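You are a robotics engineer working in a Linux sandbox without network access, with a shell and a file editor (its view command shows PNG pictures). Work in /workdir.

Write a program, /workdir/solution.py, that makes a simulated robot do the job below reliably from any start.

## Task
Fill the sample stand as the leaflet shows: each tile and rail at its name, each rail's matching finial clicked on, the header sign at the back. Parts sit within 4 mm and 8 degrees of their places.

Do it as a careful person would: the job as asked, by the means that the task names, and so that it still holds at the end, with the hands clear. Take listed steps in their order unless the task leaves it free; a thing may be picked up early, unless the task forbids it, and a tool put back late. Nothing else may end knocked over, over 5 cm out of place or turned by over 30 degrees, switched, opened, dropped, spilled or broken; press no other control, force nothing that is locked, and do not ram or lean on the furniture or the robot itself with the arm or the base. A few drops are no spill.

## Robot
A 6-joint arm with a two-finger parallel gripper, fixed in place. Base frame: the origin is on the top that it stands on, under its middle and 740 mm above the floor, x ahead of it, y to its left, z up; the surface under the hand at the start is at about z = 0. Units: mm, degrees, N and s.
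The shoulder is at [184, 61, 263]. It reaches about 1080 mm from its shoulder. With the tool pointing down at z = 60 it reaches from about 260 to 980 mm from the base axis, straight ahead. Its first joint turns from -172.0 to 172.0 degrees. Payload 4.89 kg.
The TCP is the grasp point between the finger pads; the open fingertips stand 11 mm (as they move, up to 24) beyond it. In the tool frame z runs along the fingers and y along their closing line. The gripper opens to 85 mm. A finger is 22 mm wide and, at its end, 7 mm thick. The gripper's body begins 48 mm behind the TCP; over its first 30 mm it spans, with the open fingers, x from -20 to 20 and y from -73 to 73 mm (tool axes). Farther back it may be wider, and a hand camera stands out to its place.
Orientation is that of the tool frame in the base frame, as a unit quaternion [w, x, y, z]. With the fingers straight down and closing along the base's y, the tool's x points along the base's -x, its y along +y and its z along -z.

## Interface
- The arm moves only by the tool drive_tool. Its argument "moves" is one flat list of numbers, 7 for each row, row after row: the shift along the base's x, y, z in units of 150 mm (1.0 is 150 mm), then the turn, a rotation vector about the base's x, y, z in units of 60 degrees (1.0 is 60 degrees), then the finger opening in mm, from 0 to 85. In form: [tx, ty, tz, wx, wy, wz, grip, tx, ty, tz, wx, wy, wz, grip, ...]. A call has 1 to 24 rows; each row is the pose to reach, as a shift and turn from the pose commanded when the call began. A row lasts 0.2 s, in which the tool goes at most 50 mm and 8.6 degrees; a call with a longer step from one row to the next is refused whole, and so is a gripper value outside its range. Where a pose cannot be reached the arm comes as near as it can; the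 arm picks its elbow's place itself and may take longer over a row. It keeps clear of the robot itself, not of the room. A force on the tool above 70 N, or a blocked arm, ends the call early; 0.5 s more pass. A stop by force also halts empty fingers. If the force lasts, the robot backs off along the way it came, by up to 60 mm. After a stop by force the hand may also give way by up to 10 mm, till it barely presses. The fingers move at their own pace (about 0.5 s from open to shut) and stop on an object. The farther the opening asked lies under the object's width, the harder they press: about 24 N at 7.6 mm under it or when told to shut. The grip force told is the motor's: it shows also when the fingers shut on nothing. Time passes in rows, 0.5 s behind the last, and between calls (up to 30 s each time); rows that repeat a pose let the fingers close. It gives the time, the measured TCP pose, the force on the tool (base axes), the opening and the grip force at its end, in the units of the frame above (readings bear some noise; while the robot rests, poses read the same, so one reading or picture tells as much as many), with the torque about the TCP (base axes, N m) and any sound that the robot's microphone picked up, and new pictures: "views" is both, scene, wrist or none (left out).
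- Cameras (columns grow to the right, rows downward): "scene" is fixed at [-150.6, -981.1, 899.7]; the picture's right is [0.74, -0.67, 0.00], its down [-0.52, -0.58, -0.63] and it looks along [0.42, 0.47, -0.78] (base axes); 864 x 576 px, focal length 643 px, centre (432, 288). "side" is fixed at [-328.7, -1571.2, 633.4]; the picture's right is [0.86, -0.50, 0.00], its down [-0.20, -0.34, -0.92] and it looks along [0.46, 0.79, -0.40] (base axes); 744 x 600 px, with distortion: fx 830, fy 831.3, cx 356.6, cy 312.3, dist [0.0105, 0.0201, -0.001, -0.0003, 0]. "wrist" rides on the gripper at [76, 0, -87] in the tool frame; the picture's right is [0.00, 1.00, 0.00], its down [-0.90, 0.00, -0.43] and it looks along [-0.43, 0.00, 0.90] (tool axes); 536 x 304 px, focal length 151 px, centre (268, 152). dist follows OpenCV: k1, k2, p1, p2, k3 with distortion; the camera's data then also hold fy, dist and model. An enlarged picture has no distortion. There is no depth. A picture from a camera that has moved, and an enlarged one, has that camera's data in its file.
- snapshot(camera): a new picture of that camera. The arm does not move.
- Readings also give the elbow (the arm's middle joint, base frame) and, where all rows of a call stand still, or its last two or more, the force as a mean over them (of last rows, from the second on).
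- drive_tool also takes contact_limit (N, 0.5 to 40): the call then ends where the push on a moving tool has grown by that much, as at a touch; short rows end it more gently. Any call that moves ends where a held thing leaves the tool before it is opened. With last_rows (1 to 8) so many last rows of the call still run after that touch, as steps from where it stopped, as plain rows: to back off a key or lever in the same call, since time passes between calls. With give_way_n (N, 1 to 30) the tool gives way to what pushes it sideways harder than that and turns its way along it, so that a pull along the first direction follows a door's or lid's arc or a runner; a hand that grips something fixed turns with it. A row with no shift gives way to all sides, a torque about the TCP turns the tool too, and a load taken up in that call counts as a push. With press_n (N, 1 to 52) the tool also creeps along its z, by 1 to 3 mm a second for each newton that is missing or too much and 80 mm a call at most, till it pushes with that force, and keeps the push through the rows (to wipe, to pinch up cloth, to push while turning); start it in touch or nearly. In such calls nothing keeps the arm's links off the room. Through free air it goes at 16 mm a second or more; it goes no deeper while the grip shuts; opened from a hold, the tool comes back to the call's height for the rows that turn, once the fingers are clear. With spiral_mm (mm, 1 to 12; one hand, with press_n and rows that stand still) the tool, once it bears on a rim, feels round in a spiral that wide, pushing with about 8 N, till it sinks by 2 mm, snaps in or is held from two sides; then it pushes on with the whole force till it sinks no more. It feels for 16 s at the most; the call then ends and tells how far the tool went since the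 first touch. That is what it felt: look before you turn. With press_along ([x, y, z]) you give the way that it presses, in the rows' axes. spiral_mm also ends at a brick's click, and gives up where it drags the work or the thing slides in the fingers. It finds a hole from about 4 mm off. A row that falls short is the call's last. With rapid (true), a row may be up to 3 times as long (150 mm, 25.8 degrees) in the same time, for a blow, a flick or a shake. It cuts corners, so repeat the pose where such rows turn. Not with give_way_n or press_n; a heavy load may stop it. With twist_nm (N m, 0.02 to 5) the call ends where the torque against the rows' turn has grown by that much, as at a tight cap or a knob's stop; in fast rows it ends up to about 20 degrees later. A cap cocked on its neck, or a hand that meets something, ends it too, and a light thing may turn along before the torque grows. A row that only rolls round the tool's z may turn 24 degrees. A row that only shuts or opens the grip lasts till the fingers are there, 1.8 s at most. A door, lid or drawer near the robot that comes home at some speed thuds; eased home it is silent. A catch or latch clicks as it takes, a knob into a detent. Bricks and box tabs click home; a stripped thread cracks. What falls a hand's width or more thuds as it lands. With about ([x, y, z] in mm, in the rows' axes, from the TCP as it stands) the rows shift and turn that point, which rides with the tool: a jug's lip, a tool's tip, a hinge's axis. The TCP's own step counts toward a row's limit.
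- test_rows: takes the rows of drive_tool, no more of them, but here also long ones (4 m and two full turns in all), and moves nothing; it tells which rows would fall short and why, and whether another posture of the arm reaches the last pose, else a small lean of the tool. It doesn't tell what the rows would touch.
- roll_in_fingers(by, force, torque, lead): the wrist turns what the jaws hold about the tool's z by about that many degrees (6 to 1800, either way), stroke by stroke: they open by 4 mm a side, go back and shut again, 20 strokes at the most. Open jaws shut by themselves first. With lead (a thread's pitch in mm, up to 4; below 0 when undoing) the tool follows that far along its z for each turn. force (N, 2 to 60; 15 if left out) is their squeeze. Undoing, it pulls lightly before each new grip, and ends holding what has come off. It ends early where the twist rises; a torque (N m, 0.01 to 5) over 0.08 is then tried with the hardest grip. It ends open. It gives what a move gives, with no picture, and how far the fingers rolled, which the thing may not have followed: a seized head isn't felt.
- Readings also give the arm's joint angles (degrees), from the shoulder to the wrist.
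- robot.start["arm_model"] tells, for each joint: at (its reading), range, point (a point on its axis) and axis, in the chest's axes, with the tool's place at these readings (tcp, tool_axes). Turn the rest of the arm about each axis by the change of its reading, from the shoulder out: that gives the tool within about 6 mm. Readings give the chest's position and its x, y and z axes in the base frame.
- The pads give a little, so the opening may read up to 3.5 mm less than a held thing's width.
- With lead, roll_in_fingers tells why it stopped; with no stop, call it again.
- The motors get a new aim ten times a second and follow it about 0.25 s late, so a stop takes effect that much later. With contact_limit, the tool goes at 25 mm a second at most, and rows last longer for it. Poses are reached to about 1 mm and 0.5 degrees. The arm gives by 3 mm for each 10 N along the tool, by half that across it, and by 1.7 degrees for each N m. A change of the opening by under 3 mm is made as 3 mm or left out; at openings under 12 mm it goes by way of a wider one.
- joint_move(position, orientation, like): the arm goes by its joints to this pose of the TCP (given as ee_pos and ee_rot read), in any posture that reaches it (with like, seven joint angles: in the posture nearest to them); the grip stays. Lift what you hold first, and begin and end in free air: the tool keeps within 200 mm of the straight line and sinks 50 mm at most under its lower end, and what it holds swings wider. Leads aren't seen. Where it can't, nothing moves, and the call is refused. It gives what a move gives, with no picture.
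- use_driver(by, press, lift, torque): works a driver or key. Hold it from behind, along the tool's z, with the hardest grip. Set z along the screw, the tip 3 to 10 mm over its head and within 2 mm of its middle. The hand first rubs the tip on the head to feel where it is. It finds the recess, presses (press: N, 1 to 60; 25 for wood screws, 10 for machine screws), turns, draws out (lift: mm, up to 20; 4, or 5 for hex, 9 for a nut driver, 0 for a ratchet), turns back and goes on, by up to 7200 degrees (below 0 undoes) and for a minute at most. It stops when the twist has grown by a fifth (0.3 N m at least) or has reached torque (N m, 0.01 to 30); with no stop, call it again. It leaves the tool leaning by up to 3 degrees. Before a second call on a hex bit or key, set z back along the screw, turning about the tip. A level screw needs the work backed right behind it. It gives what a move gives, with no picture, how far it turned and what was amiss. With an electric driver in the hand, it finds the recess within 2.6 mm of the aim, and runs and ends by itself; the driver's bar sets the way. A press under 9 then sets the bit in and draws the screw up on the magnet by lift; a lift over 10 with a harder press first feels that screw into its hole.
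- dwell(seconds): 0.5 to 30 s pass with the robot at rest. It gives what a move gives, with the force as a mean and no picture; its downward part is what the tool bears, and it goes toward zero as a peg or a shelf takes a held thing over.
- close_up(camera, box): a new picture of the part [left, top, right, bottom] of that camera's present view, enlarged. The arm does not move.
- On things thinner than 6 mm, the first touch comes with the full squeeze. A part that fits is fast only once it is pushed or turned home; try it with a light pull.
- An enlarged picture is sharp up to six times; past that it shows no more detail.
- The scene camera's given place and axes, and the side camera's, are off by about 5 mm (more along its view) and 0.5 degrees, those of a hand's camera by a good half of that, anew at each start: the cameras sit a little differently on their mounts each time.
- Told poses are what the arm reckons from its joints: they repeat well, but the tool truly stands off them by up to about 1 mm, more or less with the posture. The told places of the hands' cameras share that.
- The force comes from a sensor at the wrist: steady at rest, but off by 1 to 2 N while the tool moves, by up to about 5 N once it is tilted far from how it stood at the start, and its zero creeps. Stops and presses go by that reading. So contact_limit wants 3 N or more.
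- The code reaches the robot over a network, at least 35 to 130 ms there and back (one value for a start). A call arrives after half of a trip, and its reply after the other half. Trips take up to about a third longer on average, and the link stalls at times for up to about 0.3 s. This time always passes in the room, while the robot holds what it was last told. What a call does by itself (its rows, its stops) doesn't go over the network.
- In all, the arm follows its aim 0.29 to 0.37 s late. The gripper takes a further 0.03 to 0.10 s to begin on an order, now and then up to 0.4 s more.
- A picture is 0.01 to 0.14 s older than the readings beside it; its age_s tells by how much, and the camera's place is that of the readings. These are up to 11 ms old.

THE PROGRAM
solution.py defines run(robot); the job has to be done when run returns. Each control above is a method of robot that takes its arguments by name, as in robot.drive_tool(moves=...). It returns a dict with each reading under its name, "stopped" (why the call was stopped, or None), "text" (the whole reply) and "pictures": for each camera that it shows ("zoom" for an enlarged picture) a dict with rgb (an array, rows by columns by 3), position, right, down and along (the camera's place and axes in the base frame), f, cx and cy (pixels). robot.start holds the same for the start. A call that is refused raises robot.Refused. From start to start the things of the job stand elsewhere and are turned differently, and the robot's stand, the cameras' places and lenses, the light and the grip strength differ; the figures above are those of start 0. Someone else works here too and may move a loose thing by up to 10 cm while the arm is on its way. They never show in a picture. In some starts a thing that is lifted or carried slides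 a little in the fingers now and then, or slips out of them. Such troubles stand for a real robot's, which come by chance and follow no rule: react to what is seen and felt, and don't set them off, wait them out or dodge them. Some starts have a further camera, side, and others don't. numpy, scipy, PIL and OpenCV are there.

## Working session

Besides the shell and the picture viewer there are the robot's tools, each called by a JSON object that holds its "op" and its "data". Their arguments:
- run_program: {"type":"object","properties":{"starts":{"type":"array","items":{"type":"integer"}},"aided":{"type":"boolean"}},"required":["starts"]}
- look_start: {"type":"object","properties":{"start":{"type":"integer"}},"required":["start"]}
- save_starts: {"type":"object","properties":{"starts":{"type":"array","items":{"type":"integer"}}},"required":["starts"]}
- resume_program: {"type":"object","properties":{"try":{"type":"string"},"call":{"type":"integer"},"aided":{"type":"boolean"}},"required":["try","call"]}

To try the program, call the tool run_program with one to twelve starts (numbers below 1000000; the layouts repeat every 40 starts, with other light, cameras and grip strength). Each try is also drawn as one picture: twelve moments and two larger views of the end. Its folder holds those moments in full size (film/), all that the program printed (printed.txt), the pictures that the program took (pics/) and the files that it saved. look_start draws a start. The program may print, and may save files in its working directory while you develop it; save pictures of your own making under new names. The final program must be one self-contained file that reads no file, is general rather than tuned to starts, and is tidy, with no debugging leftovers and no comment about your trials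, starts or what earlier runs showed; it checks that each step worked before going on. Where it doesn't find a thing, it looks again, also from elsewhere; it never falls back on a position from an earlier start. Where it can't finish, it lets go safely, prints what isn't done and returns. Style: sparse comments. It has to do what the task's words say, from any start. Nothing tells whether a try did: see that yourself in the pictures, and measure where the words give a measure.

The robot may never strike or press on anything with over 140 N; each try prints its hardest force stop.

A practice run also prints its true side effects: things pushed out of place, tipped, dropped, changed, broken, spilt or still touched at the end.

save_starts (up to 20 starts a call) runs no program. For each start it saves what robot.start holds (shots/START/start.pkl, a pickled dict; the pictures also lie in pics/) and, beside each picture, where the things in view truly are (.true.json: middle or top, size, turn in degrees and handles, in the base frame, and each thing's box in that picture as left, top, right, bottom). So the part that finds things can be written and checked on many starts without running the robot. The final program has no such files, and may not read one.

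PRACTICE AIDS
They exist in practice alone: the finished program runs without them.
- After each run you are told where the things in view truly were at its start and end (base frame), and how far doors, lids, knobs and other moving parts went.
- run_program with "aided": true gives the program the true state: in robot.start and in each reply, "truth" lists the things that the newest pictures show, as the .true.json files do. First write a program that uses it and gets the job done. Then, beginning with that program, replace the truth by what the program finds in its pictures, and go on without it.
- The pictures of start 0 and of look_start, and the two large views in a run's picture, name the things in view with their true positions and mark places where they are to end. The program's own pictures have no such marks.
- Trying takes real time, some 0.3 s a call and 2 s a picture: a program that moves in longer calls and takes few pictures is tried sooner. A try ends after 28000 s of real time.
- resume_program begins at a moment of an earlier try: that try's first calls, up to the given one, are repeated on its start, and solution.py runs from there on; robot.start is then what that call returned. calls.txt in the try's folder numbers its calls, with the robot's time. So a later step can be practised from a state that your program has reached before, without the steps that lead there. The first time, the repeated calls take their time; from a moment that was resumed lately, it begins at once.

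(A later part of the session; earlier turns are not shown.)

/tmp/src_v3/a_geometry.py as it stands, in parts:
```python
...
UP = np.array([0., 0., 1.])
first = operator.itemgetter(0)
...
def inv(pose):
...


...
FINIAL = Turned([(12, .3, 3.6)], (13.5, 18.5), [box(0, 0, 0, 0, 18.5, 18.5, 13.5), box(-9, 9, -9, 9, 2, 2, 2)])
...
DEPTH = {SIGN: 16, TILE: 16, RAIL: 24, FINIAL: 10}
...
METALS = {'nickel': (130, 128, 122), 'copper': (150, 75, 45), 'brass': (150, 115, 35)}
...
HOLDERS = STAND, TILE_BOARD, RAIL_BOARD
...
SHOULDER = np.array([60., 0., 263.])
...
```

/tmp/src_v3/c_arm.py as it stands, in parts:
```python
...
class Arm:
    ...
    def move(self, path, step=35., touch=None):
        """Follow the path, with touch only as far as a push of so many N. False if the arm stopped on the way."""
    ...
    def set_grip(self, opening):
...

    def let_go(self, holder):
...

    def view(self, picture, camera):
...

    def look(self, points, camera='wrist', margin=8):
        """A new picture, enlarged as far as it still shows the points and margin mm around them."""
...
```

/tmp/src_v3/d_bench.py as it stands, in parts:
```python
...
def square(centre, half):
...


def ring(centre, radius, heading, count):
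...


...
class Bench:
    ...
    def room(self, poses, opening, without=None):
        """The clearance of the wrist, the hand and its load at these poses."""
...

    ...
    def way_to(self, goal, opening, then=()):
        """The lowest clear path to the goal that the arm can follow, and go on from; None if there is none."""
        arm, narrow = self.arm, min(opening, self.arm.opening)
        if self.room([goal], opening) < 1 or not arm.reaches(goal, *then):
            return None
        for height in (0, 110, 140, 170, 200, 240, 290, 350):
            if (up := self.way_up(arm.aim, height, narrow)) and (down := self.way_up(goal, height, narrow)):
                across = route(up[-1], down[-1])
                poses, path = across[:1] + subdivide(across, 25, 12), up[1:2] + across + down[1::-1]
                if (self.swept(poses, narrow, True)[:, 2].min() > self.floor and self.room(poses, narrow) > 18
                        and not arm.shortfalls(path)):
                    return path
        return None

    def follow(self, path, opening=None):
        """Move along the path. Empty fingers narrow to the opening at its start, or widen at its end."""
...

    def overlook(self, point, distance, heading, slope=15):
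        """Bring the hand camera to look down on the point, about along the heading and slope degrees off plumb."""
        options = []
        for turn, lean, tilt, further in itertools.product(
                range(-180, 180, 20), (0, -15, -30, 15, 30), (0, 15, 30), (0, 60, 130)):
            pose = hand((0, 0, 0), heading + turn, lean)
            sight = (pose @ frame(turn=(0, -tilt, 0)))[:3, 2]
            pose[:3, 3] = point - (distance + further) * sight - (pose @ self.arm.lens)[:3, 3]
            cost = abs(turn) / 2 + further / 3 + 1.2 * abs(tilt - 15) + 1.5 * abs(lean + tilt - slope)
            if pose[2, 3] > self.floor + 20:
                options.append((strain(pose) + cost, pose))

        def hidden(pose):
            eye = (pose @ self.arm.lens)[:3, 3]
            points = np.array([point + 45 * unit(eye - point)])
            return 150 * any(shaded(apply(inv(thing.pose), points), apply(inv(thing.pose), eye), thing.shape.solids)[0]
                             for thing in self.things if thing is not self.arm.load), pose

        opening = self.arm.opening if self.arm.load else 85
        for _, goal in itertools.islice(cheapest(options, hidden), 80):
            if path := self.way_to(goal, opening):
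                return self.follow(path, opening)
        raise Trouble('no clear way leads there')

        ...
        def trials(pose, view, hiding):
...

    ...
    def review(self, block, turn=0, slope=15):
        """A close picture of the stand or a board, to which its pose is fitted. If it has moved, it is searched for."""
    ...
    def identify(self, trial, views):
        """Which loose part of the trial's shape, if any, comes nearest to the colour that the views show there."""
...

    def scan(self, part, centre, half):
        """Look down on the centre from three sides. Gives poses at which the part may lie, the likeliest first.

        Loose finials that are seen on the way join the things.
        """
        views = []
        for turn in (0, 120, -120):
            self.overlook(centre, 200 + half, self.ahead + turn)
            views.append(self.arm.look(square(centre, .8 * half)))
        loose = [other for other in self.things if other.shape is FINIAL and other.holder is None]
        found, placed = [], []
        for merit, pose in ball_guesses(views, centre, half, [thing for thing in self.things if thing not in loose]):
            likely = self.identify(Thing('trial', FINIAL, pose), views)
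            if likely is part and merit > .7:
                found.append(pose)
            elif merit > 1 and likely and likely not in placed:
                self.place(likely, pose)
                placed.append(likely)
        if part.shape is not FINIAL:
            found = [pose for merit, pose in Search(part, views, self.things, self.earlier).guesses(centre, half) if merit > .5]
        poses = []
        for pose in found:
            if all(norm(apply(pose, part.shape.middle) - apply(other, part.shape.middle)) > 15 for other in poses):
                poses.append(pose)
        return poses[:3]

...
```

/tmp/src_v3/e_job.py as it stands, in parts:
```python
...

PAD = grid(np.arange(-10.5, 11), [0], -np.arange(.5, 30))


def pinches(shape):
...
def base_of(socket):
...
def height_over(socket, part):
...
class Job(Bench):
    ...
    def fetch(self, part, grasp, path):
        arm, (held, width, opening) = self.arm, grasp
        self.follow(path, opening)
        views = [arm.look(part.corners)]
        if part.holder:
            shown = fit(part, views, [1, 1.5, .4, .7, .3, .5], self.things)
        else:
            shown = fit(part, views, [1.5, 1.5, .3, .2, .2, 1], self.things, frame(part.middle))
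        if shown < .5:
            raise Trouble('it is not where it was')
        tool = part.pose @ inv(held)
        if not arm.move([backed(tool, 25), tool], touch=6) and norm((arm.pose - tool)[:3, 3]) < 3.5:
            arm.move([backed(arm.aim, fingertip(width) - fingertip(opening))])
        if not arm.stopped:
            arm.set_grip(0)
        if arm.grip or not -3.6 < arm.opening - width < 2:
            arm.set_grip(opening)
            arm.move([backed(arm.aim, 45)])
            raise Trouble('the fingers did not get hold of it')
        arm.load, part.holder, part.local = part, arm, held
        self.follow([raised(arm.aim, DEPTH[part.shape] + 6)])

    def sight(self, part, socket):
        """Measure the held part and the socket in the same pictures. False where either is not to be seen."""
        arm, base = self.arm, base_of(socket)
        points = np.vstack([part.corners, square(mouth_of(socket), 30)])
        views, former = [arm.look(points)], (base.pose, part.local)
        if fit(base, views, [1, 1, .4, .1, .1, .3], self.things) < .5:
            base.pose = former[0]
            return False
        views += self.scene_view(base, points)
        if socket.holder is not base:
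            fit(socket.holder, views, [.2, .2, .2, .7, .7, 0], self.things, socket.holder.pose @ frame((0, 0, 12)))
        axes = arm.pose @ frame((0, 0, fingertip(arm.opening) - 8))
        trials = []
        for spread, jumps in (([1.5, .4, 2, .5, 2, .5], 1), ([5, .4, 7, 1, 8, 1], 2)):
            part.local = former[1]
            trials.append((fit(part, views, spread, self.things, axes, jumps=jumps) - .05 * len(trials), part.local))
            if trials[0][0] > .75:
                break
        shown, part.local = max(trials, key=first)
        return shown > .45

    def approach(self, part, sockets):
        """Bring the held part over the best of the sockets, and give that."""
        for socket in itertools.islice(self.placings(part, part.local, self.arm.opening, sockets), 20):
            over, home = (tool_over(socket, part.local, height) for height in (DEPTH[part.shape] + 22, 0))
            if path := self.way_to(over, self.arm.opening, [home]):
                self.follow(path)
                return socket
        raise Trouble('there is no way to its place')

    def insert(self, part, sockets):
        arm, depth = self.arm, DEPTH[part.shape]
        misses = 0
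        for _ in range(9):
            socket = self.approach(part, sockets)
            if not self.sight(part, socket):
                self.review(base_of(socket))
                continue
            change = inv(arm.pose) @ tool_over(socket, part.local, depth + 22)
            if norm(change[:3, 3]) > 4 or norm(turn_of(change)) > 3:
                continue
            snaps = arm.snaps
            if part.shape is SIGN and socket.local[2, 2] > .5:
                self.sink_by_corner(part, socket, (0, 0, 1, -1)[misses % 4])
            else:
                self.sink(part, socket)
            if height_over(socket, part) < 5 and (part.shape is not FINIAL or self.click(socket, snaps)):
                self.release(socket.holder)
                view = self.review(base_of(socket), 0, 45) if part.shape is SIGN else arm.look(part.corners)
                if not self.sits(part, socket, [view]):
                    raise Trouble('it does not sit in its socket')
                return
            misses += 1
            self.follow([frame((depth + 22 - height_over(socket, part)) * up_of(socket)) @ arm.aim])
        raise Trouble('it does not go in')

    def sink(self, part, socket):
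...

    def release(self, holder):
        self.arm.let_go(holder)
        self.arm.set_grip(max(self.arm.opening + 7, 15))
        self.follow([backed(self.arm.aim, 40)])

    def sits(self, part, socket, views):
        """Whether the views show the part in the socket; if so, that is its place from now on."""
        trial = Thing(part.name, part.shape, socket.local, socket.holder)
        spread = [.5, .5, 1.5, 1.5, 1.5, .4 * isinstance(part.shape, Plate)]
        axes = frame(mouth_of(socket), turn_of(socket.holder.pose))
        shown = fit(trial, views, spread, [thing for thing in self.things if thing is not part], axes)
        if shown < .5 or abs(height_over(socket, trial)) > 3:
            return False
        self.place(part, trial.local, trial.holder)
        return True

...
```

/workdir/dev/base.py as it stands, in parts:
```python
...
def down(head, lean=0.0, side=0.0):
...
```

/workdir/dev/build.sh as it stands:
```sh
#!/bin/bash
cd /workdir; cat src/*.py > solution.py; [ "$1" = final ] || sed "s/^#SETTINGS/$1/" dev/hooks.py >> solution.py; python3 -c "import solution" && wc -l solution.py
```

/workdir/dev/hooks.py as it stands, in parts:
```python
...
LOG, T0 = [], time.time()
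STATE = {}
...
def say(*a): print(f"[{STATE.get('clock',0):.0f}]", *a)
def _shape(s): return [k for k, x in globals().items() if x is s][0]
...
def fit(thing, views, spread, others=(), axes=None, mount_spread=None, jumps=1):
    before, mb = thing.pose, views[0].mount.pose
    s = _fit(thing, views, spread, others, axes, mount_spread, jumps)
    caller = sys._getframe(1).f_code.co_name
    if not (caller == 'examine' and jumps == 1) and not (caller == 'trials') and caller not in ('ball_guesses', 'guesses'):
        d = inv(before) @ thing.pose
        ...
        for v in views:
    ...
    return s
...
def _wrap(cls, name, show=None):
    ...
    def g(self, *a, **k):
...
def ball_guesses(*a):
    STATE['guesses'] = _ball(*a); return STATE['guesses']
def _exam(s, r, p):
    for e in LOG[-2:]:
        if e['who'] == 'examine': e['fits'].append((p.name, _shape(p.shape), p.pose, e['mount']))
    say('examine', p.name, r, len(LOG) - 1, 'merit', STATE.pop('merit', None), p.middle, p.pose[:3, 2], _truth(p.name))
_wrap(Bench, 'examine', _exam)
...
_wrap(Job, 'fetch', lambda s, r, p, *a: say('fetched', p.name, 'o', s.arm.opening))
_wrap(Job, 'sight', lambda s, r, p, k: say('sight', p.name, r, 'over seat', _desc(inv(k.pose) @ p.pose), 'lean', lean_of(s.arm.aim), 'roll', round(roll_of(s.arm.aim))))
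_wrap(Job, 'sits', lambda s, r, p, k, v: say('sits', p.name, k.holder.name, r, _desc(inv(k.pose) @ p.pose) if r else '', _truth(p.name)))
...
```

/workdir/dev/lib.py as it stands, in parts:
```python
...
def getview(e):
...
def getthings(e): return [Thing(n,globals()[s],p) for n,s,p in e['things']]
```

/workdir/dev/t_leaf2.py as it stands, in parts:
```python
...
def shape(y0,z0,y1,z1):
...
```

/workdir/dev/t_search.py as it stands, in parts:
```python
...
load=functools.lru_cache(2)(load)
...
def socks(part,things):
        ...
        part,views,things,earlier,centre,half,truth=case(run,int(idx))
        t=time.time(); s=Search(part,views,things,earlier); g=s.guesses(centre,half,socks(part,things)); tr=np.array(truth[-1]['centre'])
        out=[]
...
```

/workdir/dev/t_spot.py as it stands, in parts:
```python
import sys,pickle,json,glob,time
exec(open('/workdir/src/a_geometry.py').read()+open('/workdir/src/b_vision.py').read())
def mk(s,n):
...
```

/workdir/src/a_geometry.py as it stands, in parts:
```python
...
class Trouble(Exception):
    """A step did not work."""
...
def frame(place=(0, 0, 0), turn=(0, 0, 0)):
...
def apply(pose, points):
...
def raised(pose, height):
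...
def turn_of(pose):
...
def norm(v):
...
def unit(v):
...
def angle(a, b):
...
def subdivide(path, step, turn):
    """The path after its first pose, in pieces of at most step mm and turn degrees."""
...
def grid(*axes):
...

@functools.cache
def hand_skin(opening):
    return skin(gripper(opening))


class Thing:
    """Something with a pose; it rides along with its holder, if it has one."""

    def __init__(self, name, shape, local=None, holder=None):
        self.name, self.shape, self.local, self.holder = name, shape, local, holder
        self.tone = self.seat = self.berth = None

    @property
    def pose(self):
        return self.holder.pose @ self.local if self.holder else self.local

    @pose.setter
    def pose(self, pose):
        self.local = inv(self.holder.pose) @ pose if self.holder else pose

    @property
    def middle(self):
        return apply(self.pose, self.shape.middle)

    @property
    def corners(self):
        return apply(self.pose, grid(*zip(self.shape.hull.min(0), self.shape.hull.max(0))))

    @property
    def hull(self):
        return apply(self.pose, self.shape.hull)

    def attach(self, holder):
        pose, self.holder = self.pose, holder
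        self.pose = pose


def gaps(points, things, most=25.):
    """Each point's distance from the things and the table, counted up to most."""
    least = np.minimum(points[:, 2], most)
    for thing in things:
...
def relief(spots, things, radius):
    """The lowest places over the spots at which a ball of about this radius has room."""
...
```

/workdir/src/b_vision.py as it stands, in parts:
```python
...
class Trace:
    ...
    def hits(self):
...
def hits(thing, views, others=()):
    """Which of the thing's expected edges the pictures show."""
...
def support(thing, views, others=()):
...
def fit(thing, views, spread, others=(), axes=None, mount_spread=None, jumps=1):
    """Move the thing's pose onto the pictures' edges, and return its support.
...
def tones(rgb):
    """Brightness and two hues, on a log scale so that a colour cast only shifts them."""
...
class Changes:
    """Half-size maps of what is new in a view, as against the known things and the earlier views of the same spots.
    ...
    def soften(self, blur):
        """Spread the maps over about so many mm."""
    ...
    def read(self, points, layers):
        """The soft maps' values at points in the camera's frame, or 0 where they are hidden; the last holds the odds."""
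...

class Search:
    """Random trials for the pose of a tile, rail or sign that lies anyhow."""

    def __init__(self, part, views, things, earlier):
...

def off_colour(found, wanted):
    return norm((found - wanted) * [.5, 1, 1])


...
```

```bash
cd /workdir; python3 - <<'EOF'
p='src/b_vision.py'; s=open(p).read()
a=s.index('class Search:'); b=s.index('def off_colour(')
new='''@functools.cache
def outlines(shape):
    """For sights at every tenth degree of bearing and height: edge samples round the shape's middle, and its area."""
    edges, areas = [], []
    for turn in Rotation.from_euler('ZY', grid(range(0, 360, 10), range(0, 181, 10)) + .1, degrees=True).as_matrix():
        found = shape.edges(shape.middle + 250 * turn[:, 2]) - [*shape.middle, 0, 0, 0]
        spacing = np.minimum(norm(found[:, :3] - np.roll(found[:, :3], 1, 0)), 3.5)
        lengths = np.cumsum(spacing * norm(np.cross(found[:, 3:], turn[:, 2])))
        edges.append(found[np.searchsorted(lengths, np.linspace(.01, .99, 40) * lengths[-1])])
        areas.append(cv2.contourArea(cv2.convexHull(np.float32(shape.hull @ turn[:, :2]))))
    return np.float32(edges), np.array(areas) / max(areas)


class Search:
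    """Random trials for the pose of a part that lies anyhow."""

    def __init__(self, part, views, things, earlier):
        self.shape, self.views, self.things = part.shape, views, [thing for thing in things if thing is not part]
        self.maps = [Changes(view, part.tone, self.things, [] if part.shape is FINIAL else earlier) for view in views]
        self.size = min(part.shape.height / 70, 1)

    def score(self, places, turns, blur):
        """How well each trial's outline lies on new edges, and its face on the part's tone."""
        total, (edges, areas) = 0, outlines(self.shape)
        for changes in self.maps:
            changes.soften(blur * self.size)
            back = inv(changes.view.pose)
            middles, axes = np.float32(apply(back, places))[:, None], np.float32(back[:3, :3] @ turns).transpose(0, 2, 1)
            x, y, z = (axes * -unit(middles)).sum(2).T
            bearing, height = np.rint(np.degrees([np.arctan2(y, x), np.arccos(z.clip(-1, 1))]) / 10).astype(int)
            sight = bearing % 36 * 19 + height
            points, along = middles + edges[sight, :, :3] @ axes, edges[sight, :, 3:] @ axes
            step = along[..., :2] - points[..., :2] * along[..., 2:] / points[..., 2:]
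            layers = np.rint(np.arctan2(step[..., 1], step[..., 0]) * 8 / np.pi + 4).astype(int) % 8
            total += changes.read(points, layers).mean(1) * (1 + areas[sight])
            if self.shape is not FINIAL:
                face = middles + np.float32(self.shape.core[::2] - self.shape.middle) @ axes
                total += .4 * areas[sight] * changes.read(face, -1).mean(1)
        return total / len(self.maps)

    def merit(self, pose):
        return self.score(apply(pose, [self.shape.middle]), pose[None, :3, :3], 1)[0]

    def first_trials(self, low, high, sockets, random, count):
        """Places and turns: mostly where the views show something new, and also askew in the sockets."""
        points = random.uniform(low, high, (20 * count, 3))
        odds = -points[:, 2] / 80
        for changes in self.maps:
            changes.soften(8 * self.size)
            changes.soft[..., 0] = changes.soft[..., :8].max(2) + changes.soft[..., -1] * (self.shape is not FINIAL)
            odds += 4 / len(self.maps) * changes.read(apply(inv(changes.view.pose), points), 0)
        odds = np.exp(odds) * (gaps(points, self.things) > .4 * self.shape.thickness)
        places = random.choice(points, count, p=odds / odds.sum())
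        angles = random.uniform([0, -60, 0], [360, 150, 360], (count, 3)).clip(0, [360, 90, 360])
        angles[::2, 2] = 0
        turns = Rotation.from_euler('ZXY', angles, degrees=True).as_matrix()
        for index, (pose, tilt) in enumerate(itertools.product(sockets, np.linspace(-45, 45, 91))):
            place = self.shape.middle + random.uniform([-15, 0, 0], [15, 0, 20])
            askew = pose @ (frame(place, (0, tilt, 0)) if isinstance(self.shape, Plate) else frame(self.shape.middle))
            places[index], turns[index] = askew[:3, 3], askew[:3, :3]
        return places, turns

    def guesses(self, low, high, count, sockets=()):
        """The likeliest poses with their middles about within these bounds, each with its merit."""
        random = np.random.default_rng(0)
        places, turns = self.first_trials(low, high, sockets, random, count)
        scores, cell = self.score(places, turns, 7), (high - low)[0] / 5
        for keep, spread in ((600, 12), (300, 9), (200, 7), (120, 5), (60, 4), (40, 3), (24, 2), (15, 1)):
            crowds = collections.defaultdict(itertools.count)
            order = sorted(np.argsort(-scores), key=lambda index: next(crowds[tuple(places[index, :2] // cell)]) >= keep // 5)
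            best = np.repeat(order[:keep], count // keep)
            noise = random.normal(size=(count, 6)) * spread * (random.random((count, 6)) < .5)
            places = places[best] + noise[:, :3] * self.size
            turns = Rotation.from_rotvec(noise[:, 3:] * 2 / self.size, degrees=True).as_matrix() @ turns[best]
            scores = self.score(places, turns, .6 * spread)
            best = scores.reshape(keep, -1).argmax(1) + np.arange(keep) * (count // keep)
            places, turns, scores = places[best], turns[best], scores[best]
        found = []
        for place, turn in zip(places, turns):
            trial = Thing('trial', self.shape, frame(place, turn_of(turn)) @ frame(-self.shape.middle))
            shown = fit(trial, self.views, 3 * [2 * self.size] + 3 * [3 / self.size], self.things, jumps=2)
            found.append((shown / 2 + self.merit(trial.pose), trial.pose))
        return sorted(found, key=first, reverse=True)


'''
open(p,'w').write(s[:a]+new+s[b:])
p='dev/t_search.py'; s=open(p).read()
s=s.replace("s.guesses(centre,half,socks(part,things))","s.guesses(centre*[1,1,0]-[half,half,0],centre*[1,1,0]+[half,half,150],24000,socks(part,things))")
open(p,'w').write(s)
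EOF
cat > dev/t_fin2.py <<'EOF'
exec(open('/workdir/dev/t_fin.py').read().split('cases=[]')[0])
for run,i,name,tr,tilt,es in pickle.load(open('/tmp/fin.pkl','rb'))[int(sys.argv[1])::2]:
    t0=time.time()
    views=[getview(e) for e in es]; things=getthings(es[0]); part=[t for t in things if t.name==name][0]; others=[t for t in things if t is not part]
    part.tone=tones(METALS[name.split()[0]])
    s=Search(part,views,things,[]); g=s.guesses(part.middle-16,part.middle+16,9600)
    ranked=[]
    for m,part.pose in g:
        shown,afloat=hits(part,views,others),abs(gaps(part.hull,others).min())
        ranked.append((shown.sum()-.7*(~shown).sum()-4*np.clip(afloat-1.5,0,6),afloat,part.pose,shown.mean(),m))
    ranked.sort(key=first,reverse=True); best=ranked[0]
    second=([r for r in ranked if angle(r[2][:3,2],best[2][:3,2])>25]+[[-99]])[0]
    print(run,i,name[:6],len(views),'tilt',tilt,round(angle(best[2][:3,2],UP)),'err',apply(best[2],(0,0,16))-tr,'axis',best[2][:3,2],f'score {best[0]:.0f} 2nd {second[0]:.0f} sup {best[3]:.2f} merit {best[4]:.2f}/{g[0][0]:.2f} t{time.time()-t0:.0f}',flush=True)
EOF
export OMP_NUM_THREADS=1 OPENBLAS_NUM_THREADS=1; (python3 dev/t_fin2.py 0 > /tmp/a.txt 2>&1 &  python3 dev/t_fin2.py 1 > /tmp/b.txt 2>&1; wait); cat /tmp/a.txt /tmp/b.txt | sort;  (python3 dev/t_search.py 14 0 > /tmp/a.txt 2>&1 &  python3 dev/t_search.py 14 1 > /tmp/b.txt 2>&1; wait); cat /tmp/a.txt /tmp/b.txt
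```

```text
013_start40 87 nickel 2 tilt 0 1 err [ 0.07 -0.34  0.82] axis [0.01 0.01 1.  ] score 93 2nd 8 sup 0.72 merit 1.53/1.53 t6
013_start53 102 nickel 2 tilt 0 0 err [ 0.15 -0.1   0.44] axis [-0.  0.  1.] score 80 2nd -20 sup 0.67 merit 1.24/1.24 t6
013_start54 63 nickel 2 tilt 0 1 err [ 0.02  0.98 -0.17] axis [-0.01 -0.    1.  ] score 77 2nd -30 sup 0.67 merit 1.21/1.22 t6
013_start54 72 copper 2 tilt 55 55 err [ 0.19  0.82 -0.04] axis [0.82 0.06 0.57] score 114 2nd 5 sup 0.82 merit 1.33/1.33 t6
013_start58 65 nickel 2 tilt 0 1 err [-0.11 -0.1   0.29] axis [-0.01 -0.01  1.  ] score 99 2nd -99 sup 0.73 merit 1.26/1.34 t5
013_start66 64 nickel 2 tilt 0 89 err [ 1.56 -1.73 -1.43] axis [-0.93  0.38  0.02] score 67 2nd -10 sup 0.60 merit 1.13/1.13 t6
013_start66 70 nickel 1 tilt 0 83 err [-1.45  0.23 -4.58] axis [-0.92  0.39  0.12] score 37 2nd -10 sup 0.66 merit 1.19/1.19 t3
013_start66 75 nickel 2 tilt 0 90 err [ 1.77 -1.27 -1.93] axis [-0.92  0.4   0.  ] score 51 2nd 42 sup 0.56 merit 1.05/1.09 t6
013_start66 81 copper 2 tilt 90 90 err [-0.13  0.33  0.89] axis [ 0.98 -0.21 -0.01] score 92 2nd 9 sup 0.66 merit 1.31/1.34 t6
013_start74 76 nickel 2 tilt 0 1 err [-0.38 -0.22  0.21] axis [-0.02  0.01  1.  ] score 85 2nd -12 sup 0.77 merit 1.56/1.56 t5
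013_start76 66 nickel 2 tilt 0 1 err [-0.1   0.49  0.21] axis [-0.02 -0.    1.  ] score 85 2nd 12 sup 0.73 merit 1.51/1.51 t6
014_start42 93 nickel 2 tilt 0 1 err [0.07 0.01 0.27] axis [-0.   -0.01  1.  ] score 106 2nd -17 sup 0.76 merit 1.65/1.66 t6
014_start58 73 nickel 2 tilt 0 0 err [-0.35  0.1   0.13] axis [-0.  0.  1.] score 105 2nd -16 sup 0.75 merit 1.28/1.34 t7
014_start66 80 nickel 2 tilt 0 89 err [ 1.41 -1.49 -1.72] axis [-0.92  0.38  0.02] score 58 2nd 33 sup 0.58 merit 1.06/1.06 t6
014_start66 86 copper 2 tilt 90 90 err [0.16 0.42 0.1 ] axis [ 0.98 -0.21 -0.01] score 126 2nd -1 sup 0.76 merit 1.43/1.43 t6
014_start74 71 nickel 2 tilt 0 1 err [-0.36 -0.23  0.19] axis [-0.02  0.    1.  ] score 97 2nd 20 sup 0.71 merit 1.46/1.47 t7
014_start79 156 nickel 2 tilt 90 90 err [-0.12 -0.19  0.47] axis [-0.99 -0.1   0.  ] score 81 2nd 12 sup 0.63 merit 1.14/1.14 t7
014_start79 161 nickel 1 tilt 90 77 err [ 0.5  -0.51 -0.27] axis [-0.97 -0.02  0.22] score 29 2nd 1 sup 0.55 merit 1.18/1.21 t4
014_start79 165 nickel 1 tilt 90 75 err [0.31 0.18 1.34] axis [-0.97 -0.02  0.26] score 50 2nd -99 sup 0.64 merit 1.21/1.21 t3
014_start79 187 nickel 2 tilt 90 89 err [-0.15 -0.16  0.42] axis [-0.99 -0.1   0.01] score 91 2nd 19 sup 0.65 merit 1.09/1.10 t6
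014_start79 211 nickel 1 tilt 90 90 err [0.13 0.11 1.45] axis [ 0.02 -1.    0.01] score 47 2nd 13 sup 0.68 merit 1.13/1.13 t4
014_start79 215 nickel 1 tilt 90 89 err [0.3  0.03 1.24] axis [ 0.01 -1.    0.01] score 46 2nd 19 sup 0.67 merit 1.06/1.09 t3
014_start79 233 nickel 1 tilt 90 89 err [-0.01 -0.35  0.61] axis [ 0.01 -1.    0.01] score 48 2nd -4 sup 0.68 merit 1.10/1.10 t3
14:42:78 copper rail [512. -19.  10.] 90 t21 1.80 1.45 d5 | 0.82 0.69 d29 | 0.50 0.36 d43
14:53:65 blue tile [ 642. -127.    4.] 90 t21 2.03 1.59 d0 | 0.66 0.51 d30 | 0.57 0.41 d27
14:58:26 yellow tile [ 837. -219.   63.] 0 t20 1.02 0.56 d0 | 0.50 0.35 d18 | 0.32 -0.01 d167
14:74:26 yellow tile [ 583. -216.   76.] 48 t22 1.41 0.99 d0 | 0.49 0.20 d30 | 0.41 0.13 d166
14:79:105 green tile [ 304. -358.   77.] 21 t22 0.37 0.10 d64 | 0.36 0.10 d199 | 0.35 0.07 d205
14:79:299 green tile [ 304. -359.   77.] 21 t20 0.46 0.09 d66 | 0.43 0.10 d200 | 0.38 0.07 d110
14:53:53 blue tile [ 797. -249.   31.] 90 t22 1.15 0.76 d2 | 0.38 0.19 d45 | 0.31 0.16 d53
14:53:77 nickel rail [ 383. -372.   79.] 0 t23 0.87 0.48 d4 | 0.57 0.38 d165 | 0.45 0.25 d148
14:66:47 blue tile [ 707. -268.   47.] 49 t19 1.17 0.73 d1 | 0.46 0.02 d148 | 0.38 0.01 d155
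14:79:49 header sign [ 359. -425.  112.] 2 t23 0.53 0.16 d13 | 0.42 0.07 d26 | 0.41 0.05 d205
14:79:255 header sign [ 360. -424.  112.] 0 t24 0.56 0.13 d45 | 0.55 0.19 d17 | 0.51 0.06 d59
14:79:385 header sign [ 358. -424.  112.] 4 t21 0.47 0.13 d14 | 0.46 0.09 d26 | 0.43 0.04 d92
```

```bash
cd /workdir; python3 - <<'EOF'
p='src/d_bench.py'; s=open(p).read()
def rep(a,b,n=1):
    global s
    assert s.count(a)>=1,(a,s.count(a))
    s=s.replace(a,b)
rep('''    def overlook(self, point, distance, heading, slope=15):
        """Bring the hand camera to look down on the point, about along the heading and slope degrees off plumb."""
''','''    def overlook(self, point, distance, heading, slope=15, unlike=()):
        """Bring the hand camera to look down on the point, about along the heading and slope degrees off plumb.

        It keeps away from where the views in unlike were taken.
        """
''')
rep('''1.5 * abs(lean + tilt - slope)
''','''1.5 * abs(lean + tilt - slope)
            cost += sum(5 * max(0, 35 - angle(sight, point - view.eye)) for view in unlike)
''')
rep('''                poses, path = across[:1] + subdivide(across, 25, 12), up[1:2] + across + down[1::-1]
''','''                poses, path = across[:1] + subdivide(across, 25, 12), up[1:2] + across + down[1::-1]
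                poses += [raised(pose, -SAG) for pose in poses if arm.load and self.room([pose], narrow) < 40]
''' if False else '''                poses, path = across[:1] + subdivide(across, 25, 12), up[1:2] + across + down[1::-1]
                poses += [raised(pose, -8) for pose in poses if arm.load]  # a load may slide in the fingers
''')
a=s.index('    def scan(self'); 
s=s[:a]+'''    def go_round(self, points, distance):
        """Pictures of the points from three sides."""
        views = []
        for turn in (0, 120, -120):
            self.overlook(points.mean(0), distance, self.ahead + turn, 30, views)
            views.append(self.arm.look(points))
        return views

    def afloat(self, shape, pose, others):
        return gaps(apply(pose, shape.hull), others).min()

    def scan(self, part, centre, half):
        """Look round the centre, and give poses at which the part may lie, the likeliest first.

        Loose finials that are seen on the way join the things.
        """
        shape, holders = part.shape, [thing for thing in self.things if thing.shape in HOLDERS]
        top = relief(centre[None], holders, 13)[0] + shape.height * UP
        views = self.go_round(np.vstack([square(centre, .7 * half + shape.width / 3), square(top, 30)]), 200 + half)
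        loose = [other for other in self.things if other.shape is FINIAL and other.holder is None]
        found, placed = [], []
        for merit, pose in ball_guesses(views, centre, half, [thing for thing in self.things if thing not in loose]):
            likely = self.identify(Thing('trial', FINIAL, pose), views)
            if likely is part and merit > .7:
                found.append(pose)
            elif merit > 1 and likely and likely not in placed:
                self.place(likely, pose)
                placed.append(likely)
        if shape is not FINIAL:
            sockets = [holder.pose @ frame(place) for other in self.parts if other.shape is shape
                       for holder, place in (other.seat, other.berth)]
            search = Search(part, views, self.things, self.earlier)
            found = [pose for merit, pose in search.guesses(centre - [half, half, 0], centre + [half, half, 150], 24000, sockets)
                     if merit > .35 and self.afloat(shape, pose, self.things) < 12]
        poses = []
        for pose in found:
            if all(norm(apply(pose, shape.middle) - apply(other, shape.middle)) > 25 for other in poses):
                poses.append(pose)
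        return poses[:3]

    def examine(self, part):
        """Look closely at a loose part from three sides, and fit its pose. False if it is not there."""
        shape, middle, others = part.shape, part.middle, [thing for thing in self.things if thing is not part]
        size = max(shape.width, shape.height)
        views = self.go_round(middle + grid(*[[-.3 * size - 12, .3 * size + 12]] * 3), 145 + .7 * size)
        search, ranked = Search(part, views, others, self.earlier), []
        poses = [part.pose] + [pose for _, pose in search.guesses(middle - 20, middle + 20, 9600)[:5]]
        for pose, turn in itertools.product(poses, (0,) if shape is FINIAL else (0, 180)):
            part.pose = pose @ frame(shape.middle, (0, turn, 0)) @ frame(-shape.middle)
            fit(part, views, [1.5, 1.5, 1.5, 2, 2, 2], others, jumps=2)
            shown, afloat = hits(part, views, others), self.afloat(shape, part.pose, others)
            ranked.append((shown.sum() - .8 * (~shown).sum() - 6 * np.clip(afloat - 1.5, 0, 6), afloat, part.pose))
        _, afloat, part.pose = max(ranked, key=first)
        return (search.merit(part.pose) > .3 and support(part, views, others) > .5 and afloat < 8
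                and self.identify(part, views) is part)

    def place(self, part, pose, holder=None):
        part.holder, part.local = holder, pose
        self.things = [thing for thing in self.things if thing is not part] + [part]
        self.floor = 45 if all(other in self.things or other.shape is FINIAL for other in self.parts) else 160

    def lose(self, part):
        if part in self.things:
            part.attach(None)
            self.things.remove(part)
        self.floor = 160

    def find(self, part):
        """Search for a loose part, from where it was last seen outward. False if it is nowhere to be seen."""
        centre = (self.rail_board if part.local is None else part).middle * [1, 1, 0]
        with contextlib.suppress(Trouble):
            if part in self.things and self.examine(part):
                return True
        places = [(centre, 110)] * (part.local is not None) + [(centre, 240)]
        places += [(place, 240) for place in ring(centre, 330, self.ahead + 180, 6) + [centre]
                   if 150 < norm((place - SHOULDER)[:2]) < 1000]
        for place, half in places:
            with contextlib.suppress(Trouble):
                self.lose(part)
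                for pose in self.scan(part, place, half):
                    self.place(part, pose)
                    if self.examine(part):
                        return True
        self.lose(part)
        part.local = frame(centre)
        return False
'''
open(p,'w').write(s)

p='src/e_job.py'; s=open(p).read()
rep('''PAD = grid(np.arange(-10.5, 11), [0], -np.arange(.5, 30))
''','''PAD = grid(np.arange(-10.5, 11), [0], -np.arange(.5, 30))
HOVER = 27
''')
rep("if shown < .5:\n            raise Trouble('it is not where it was')","if shown < .45:\n            raise Trouble('it is not where it was')")
rep('''        arm.load, part.holder, part.local = part, arm, held
        self.follow([raised(arm.aim, DEPTH[part.shape] + 6)])
''','''        arm.load, part.holder, part.local, width = part, arm, held, arm.opening
        self.follow([raised(arm.aim, DEPTH[part.shape] + 6)])
        if abs(arm.opening - width) > 1.2:
            arm.move([tool], touch=4)
            self.release(None, opening)
            raise Trouble('it slid to the fingertips')
''')
rep('''    def sight(self, part, socket):
        """Measure the held part and the socket in the same pictures. False where either is not to be seen."""''',
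'''    def sight(self, part, socket, reviewed):
        """Measure the held part and the socket in the same pictures.

        False where the part is not to be seen, or the socket's base neither now nor in a review.
        """''')
rep('''            base.pose = former[0]
            return False
''','''            base.pose = former[0]
            if not reviewed:
                return False
''')
rep('''        trials = []
        for spread, jumps in (([1.5, .4, 2, .5, 2, .5], 1), ([5, .4, 7, 1, 8, 1], 2)):
            part.local = former[1]
            trials.append((fit(part, views, spread, self.things, axes, jumps=jumps) - .05 * len(trials), part.local))
            if trials[0][0] > .75:
                break
        shown, part.local = max(trials, key=first)
        return shown > .45
''','''        trials = [(fit(part, views, [1.5, .4, 2, .5, 2, .5], self.things, axes) + .04, part.local)]
        for slide in (0, 7, 14, 21) * (trials[0][0] < .8):
            part.pose = raised(arm.pose @ former[1], -slide)
            trials.append((fit(part, views, [4, .4, 4, 1, 7, 1], self.things, axes, jumps=2) - slide / 700, part.local))
        shown, part.local = max(trials, key=first)
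        if shown < .45:
            part.local = former[1]
        return shown >= .45
''')
rep("(DEPTH[part.shape] + 22, 0)","(DEPTH[part.shape] + HOVER, 0)")
rep('''        misses = 0
''','''        misses, reviewed = 0, False
''')
rep('''            if not self.sight(part, socket):
                self.review(base_of(socket))
                continue
''','''            if not self.sight(part, socket, reviewed):
                self.review(base_of(socket))
                reviewed = True
                continue
''')
rep("part.local, depth + 22)","part.local, depth + HOVER)")
rep("frame((depth + 22 - height_over","frame((depth + HOVER - height_over")
rep('''                self.sink(part, socket)
''','''                self.sink(part, socket)
            if height_over(socket, part) >= 5:
                self.sight(part, socket, reviewed)
''')
rep('''            misses += 1
''','''            misses, reviewed = misses + 1, False
''')
rep('''    def release(self, holder):
        self.arm.let_go(holder)
        self.arm.set_grip(max(self.arm.opening + 7, 15))
''','''    def release(self, holder, opening=15):
        self.arm.let_go(holder)
        self.arm.set_grip(max(self.arm.opening + 7, opening))
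''')
rep('''        if shown < .5 or abs(height_over(socket, trial)) > 3:
            return False
        self.place(part, trial.local, trial.holder)
''','''        height = height_over(socket, trial)
        if shown < .5 or height > 3.5:
            return False
        self.place(part, raised(trial.local, -height), trial.holder)
''')
rep("spread = [.5, .5, 1.5, 1.5, 1.5, .4","spread = [.5, .5, 1.2, 1.5, 1.5, .4")
open(p,'w').write(s)

p='dev/hooks.py'; s=open(p).read()
rep("if not (caller == 'examine' and jumps == 1) and","if not (caller == 'examine') and")
rep("lambda s, r, p, k: say('sight'","lambda s, r, p, k, v: say('sight'")
rep('''    for e in LOG[-2:]:
        if e['who'] == 'examine': e['fits'].append((p.name, _shape(p.shape), p.pose, e['mount']))
    say('examine', p.name, r, len(LOG) - 1, 'merit', STATE.pop('merit', None),''','''    for e in LOG[-3:]:
        e['fits'].append((p.name, _shape(p.shape), p.pose, e['mount']))
    LOG[-1]['earlier'] = [(v.index, [(t.name, _shape(t.shape), t.pose) for t in th]) for v, th in s.earlier]
    LOG[-1]['scan'] = (p.name, _shape(p.shape), p.tone, p.middle, 20)
    say('examine', p.name, r, len(LOG) - 1, 'merit', STATE.pop('merit', None), 'sup', round(support(p, STATE['views'], s.things), 2),''')
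rep("def _exam(","_wrap(Bench, 'go_round', lambda s, r, *a: STATE.update(views=r))\ndef _exam(")
open(p,'w').write(s)
EOF
dev/build.sh "DROPS = ['tile', 'tile', 'rail', 'finial']"; python3 dev/t_plan.py 2>&1 | tail -5
```

```text
1917 solution.py
brass rail -> table 20 34 tcp in part [-18.02   0.    50.  ] [ 1. -0. -0.] lean [ 0. -0.  0.] room 4.0 6.2 s
copper finial -> copper rail 27.0 41.0 tcp in part [-9.65  0.   28.15] [ 0.71 -0.   -0.71] lean [-0.  8.  0.] room 1.2 3.9 s
copper finial -> copper rail 27.0 41.0 tcp in part [-0.    0.   32.14] [ 0. -0. -1.] lean [-0. -0.  0.] room 8.5 0.3 s
copper finial -> copper rail 27.0 41.0 tcp in part [-12.47   0.    25.32] [ 0.71  0.   -0.71] lean [35.51 20.5  -0.  ] room 1.3 1.6 s
copper finial -> copper rail 27.0 41.0 tcp in part [-0.    0.   32.14] [ 0.  0. -1.] lean [ 0. -0.  0.] room 8.5 0.3 s
```

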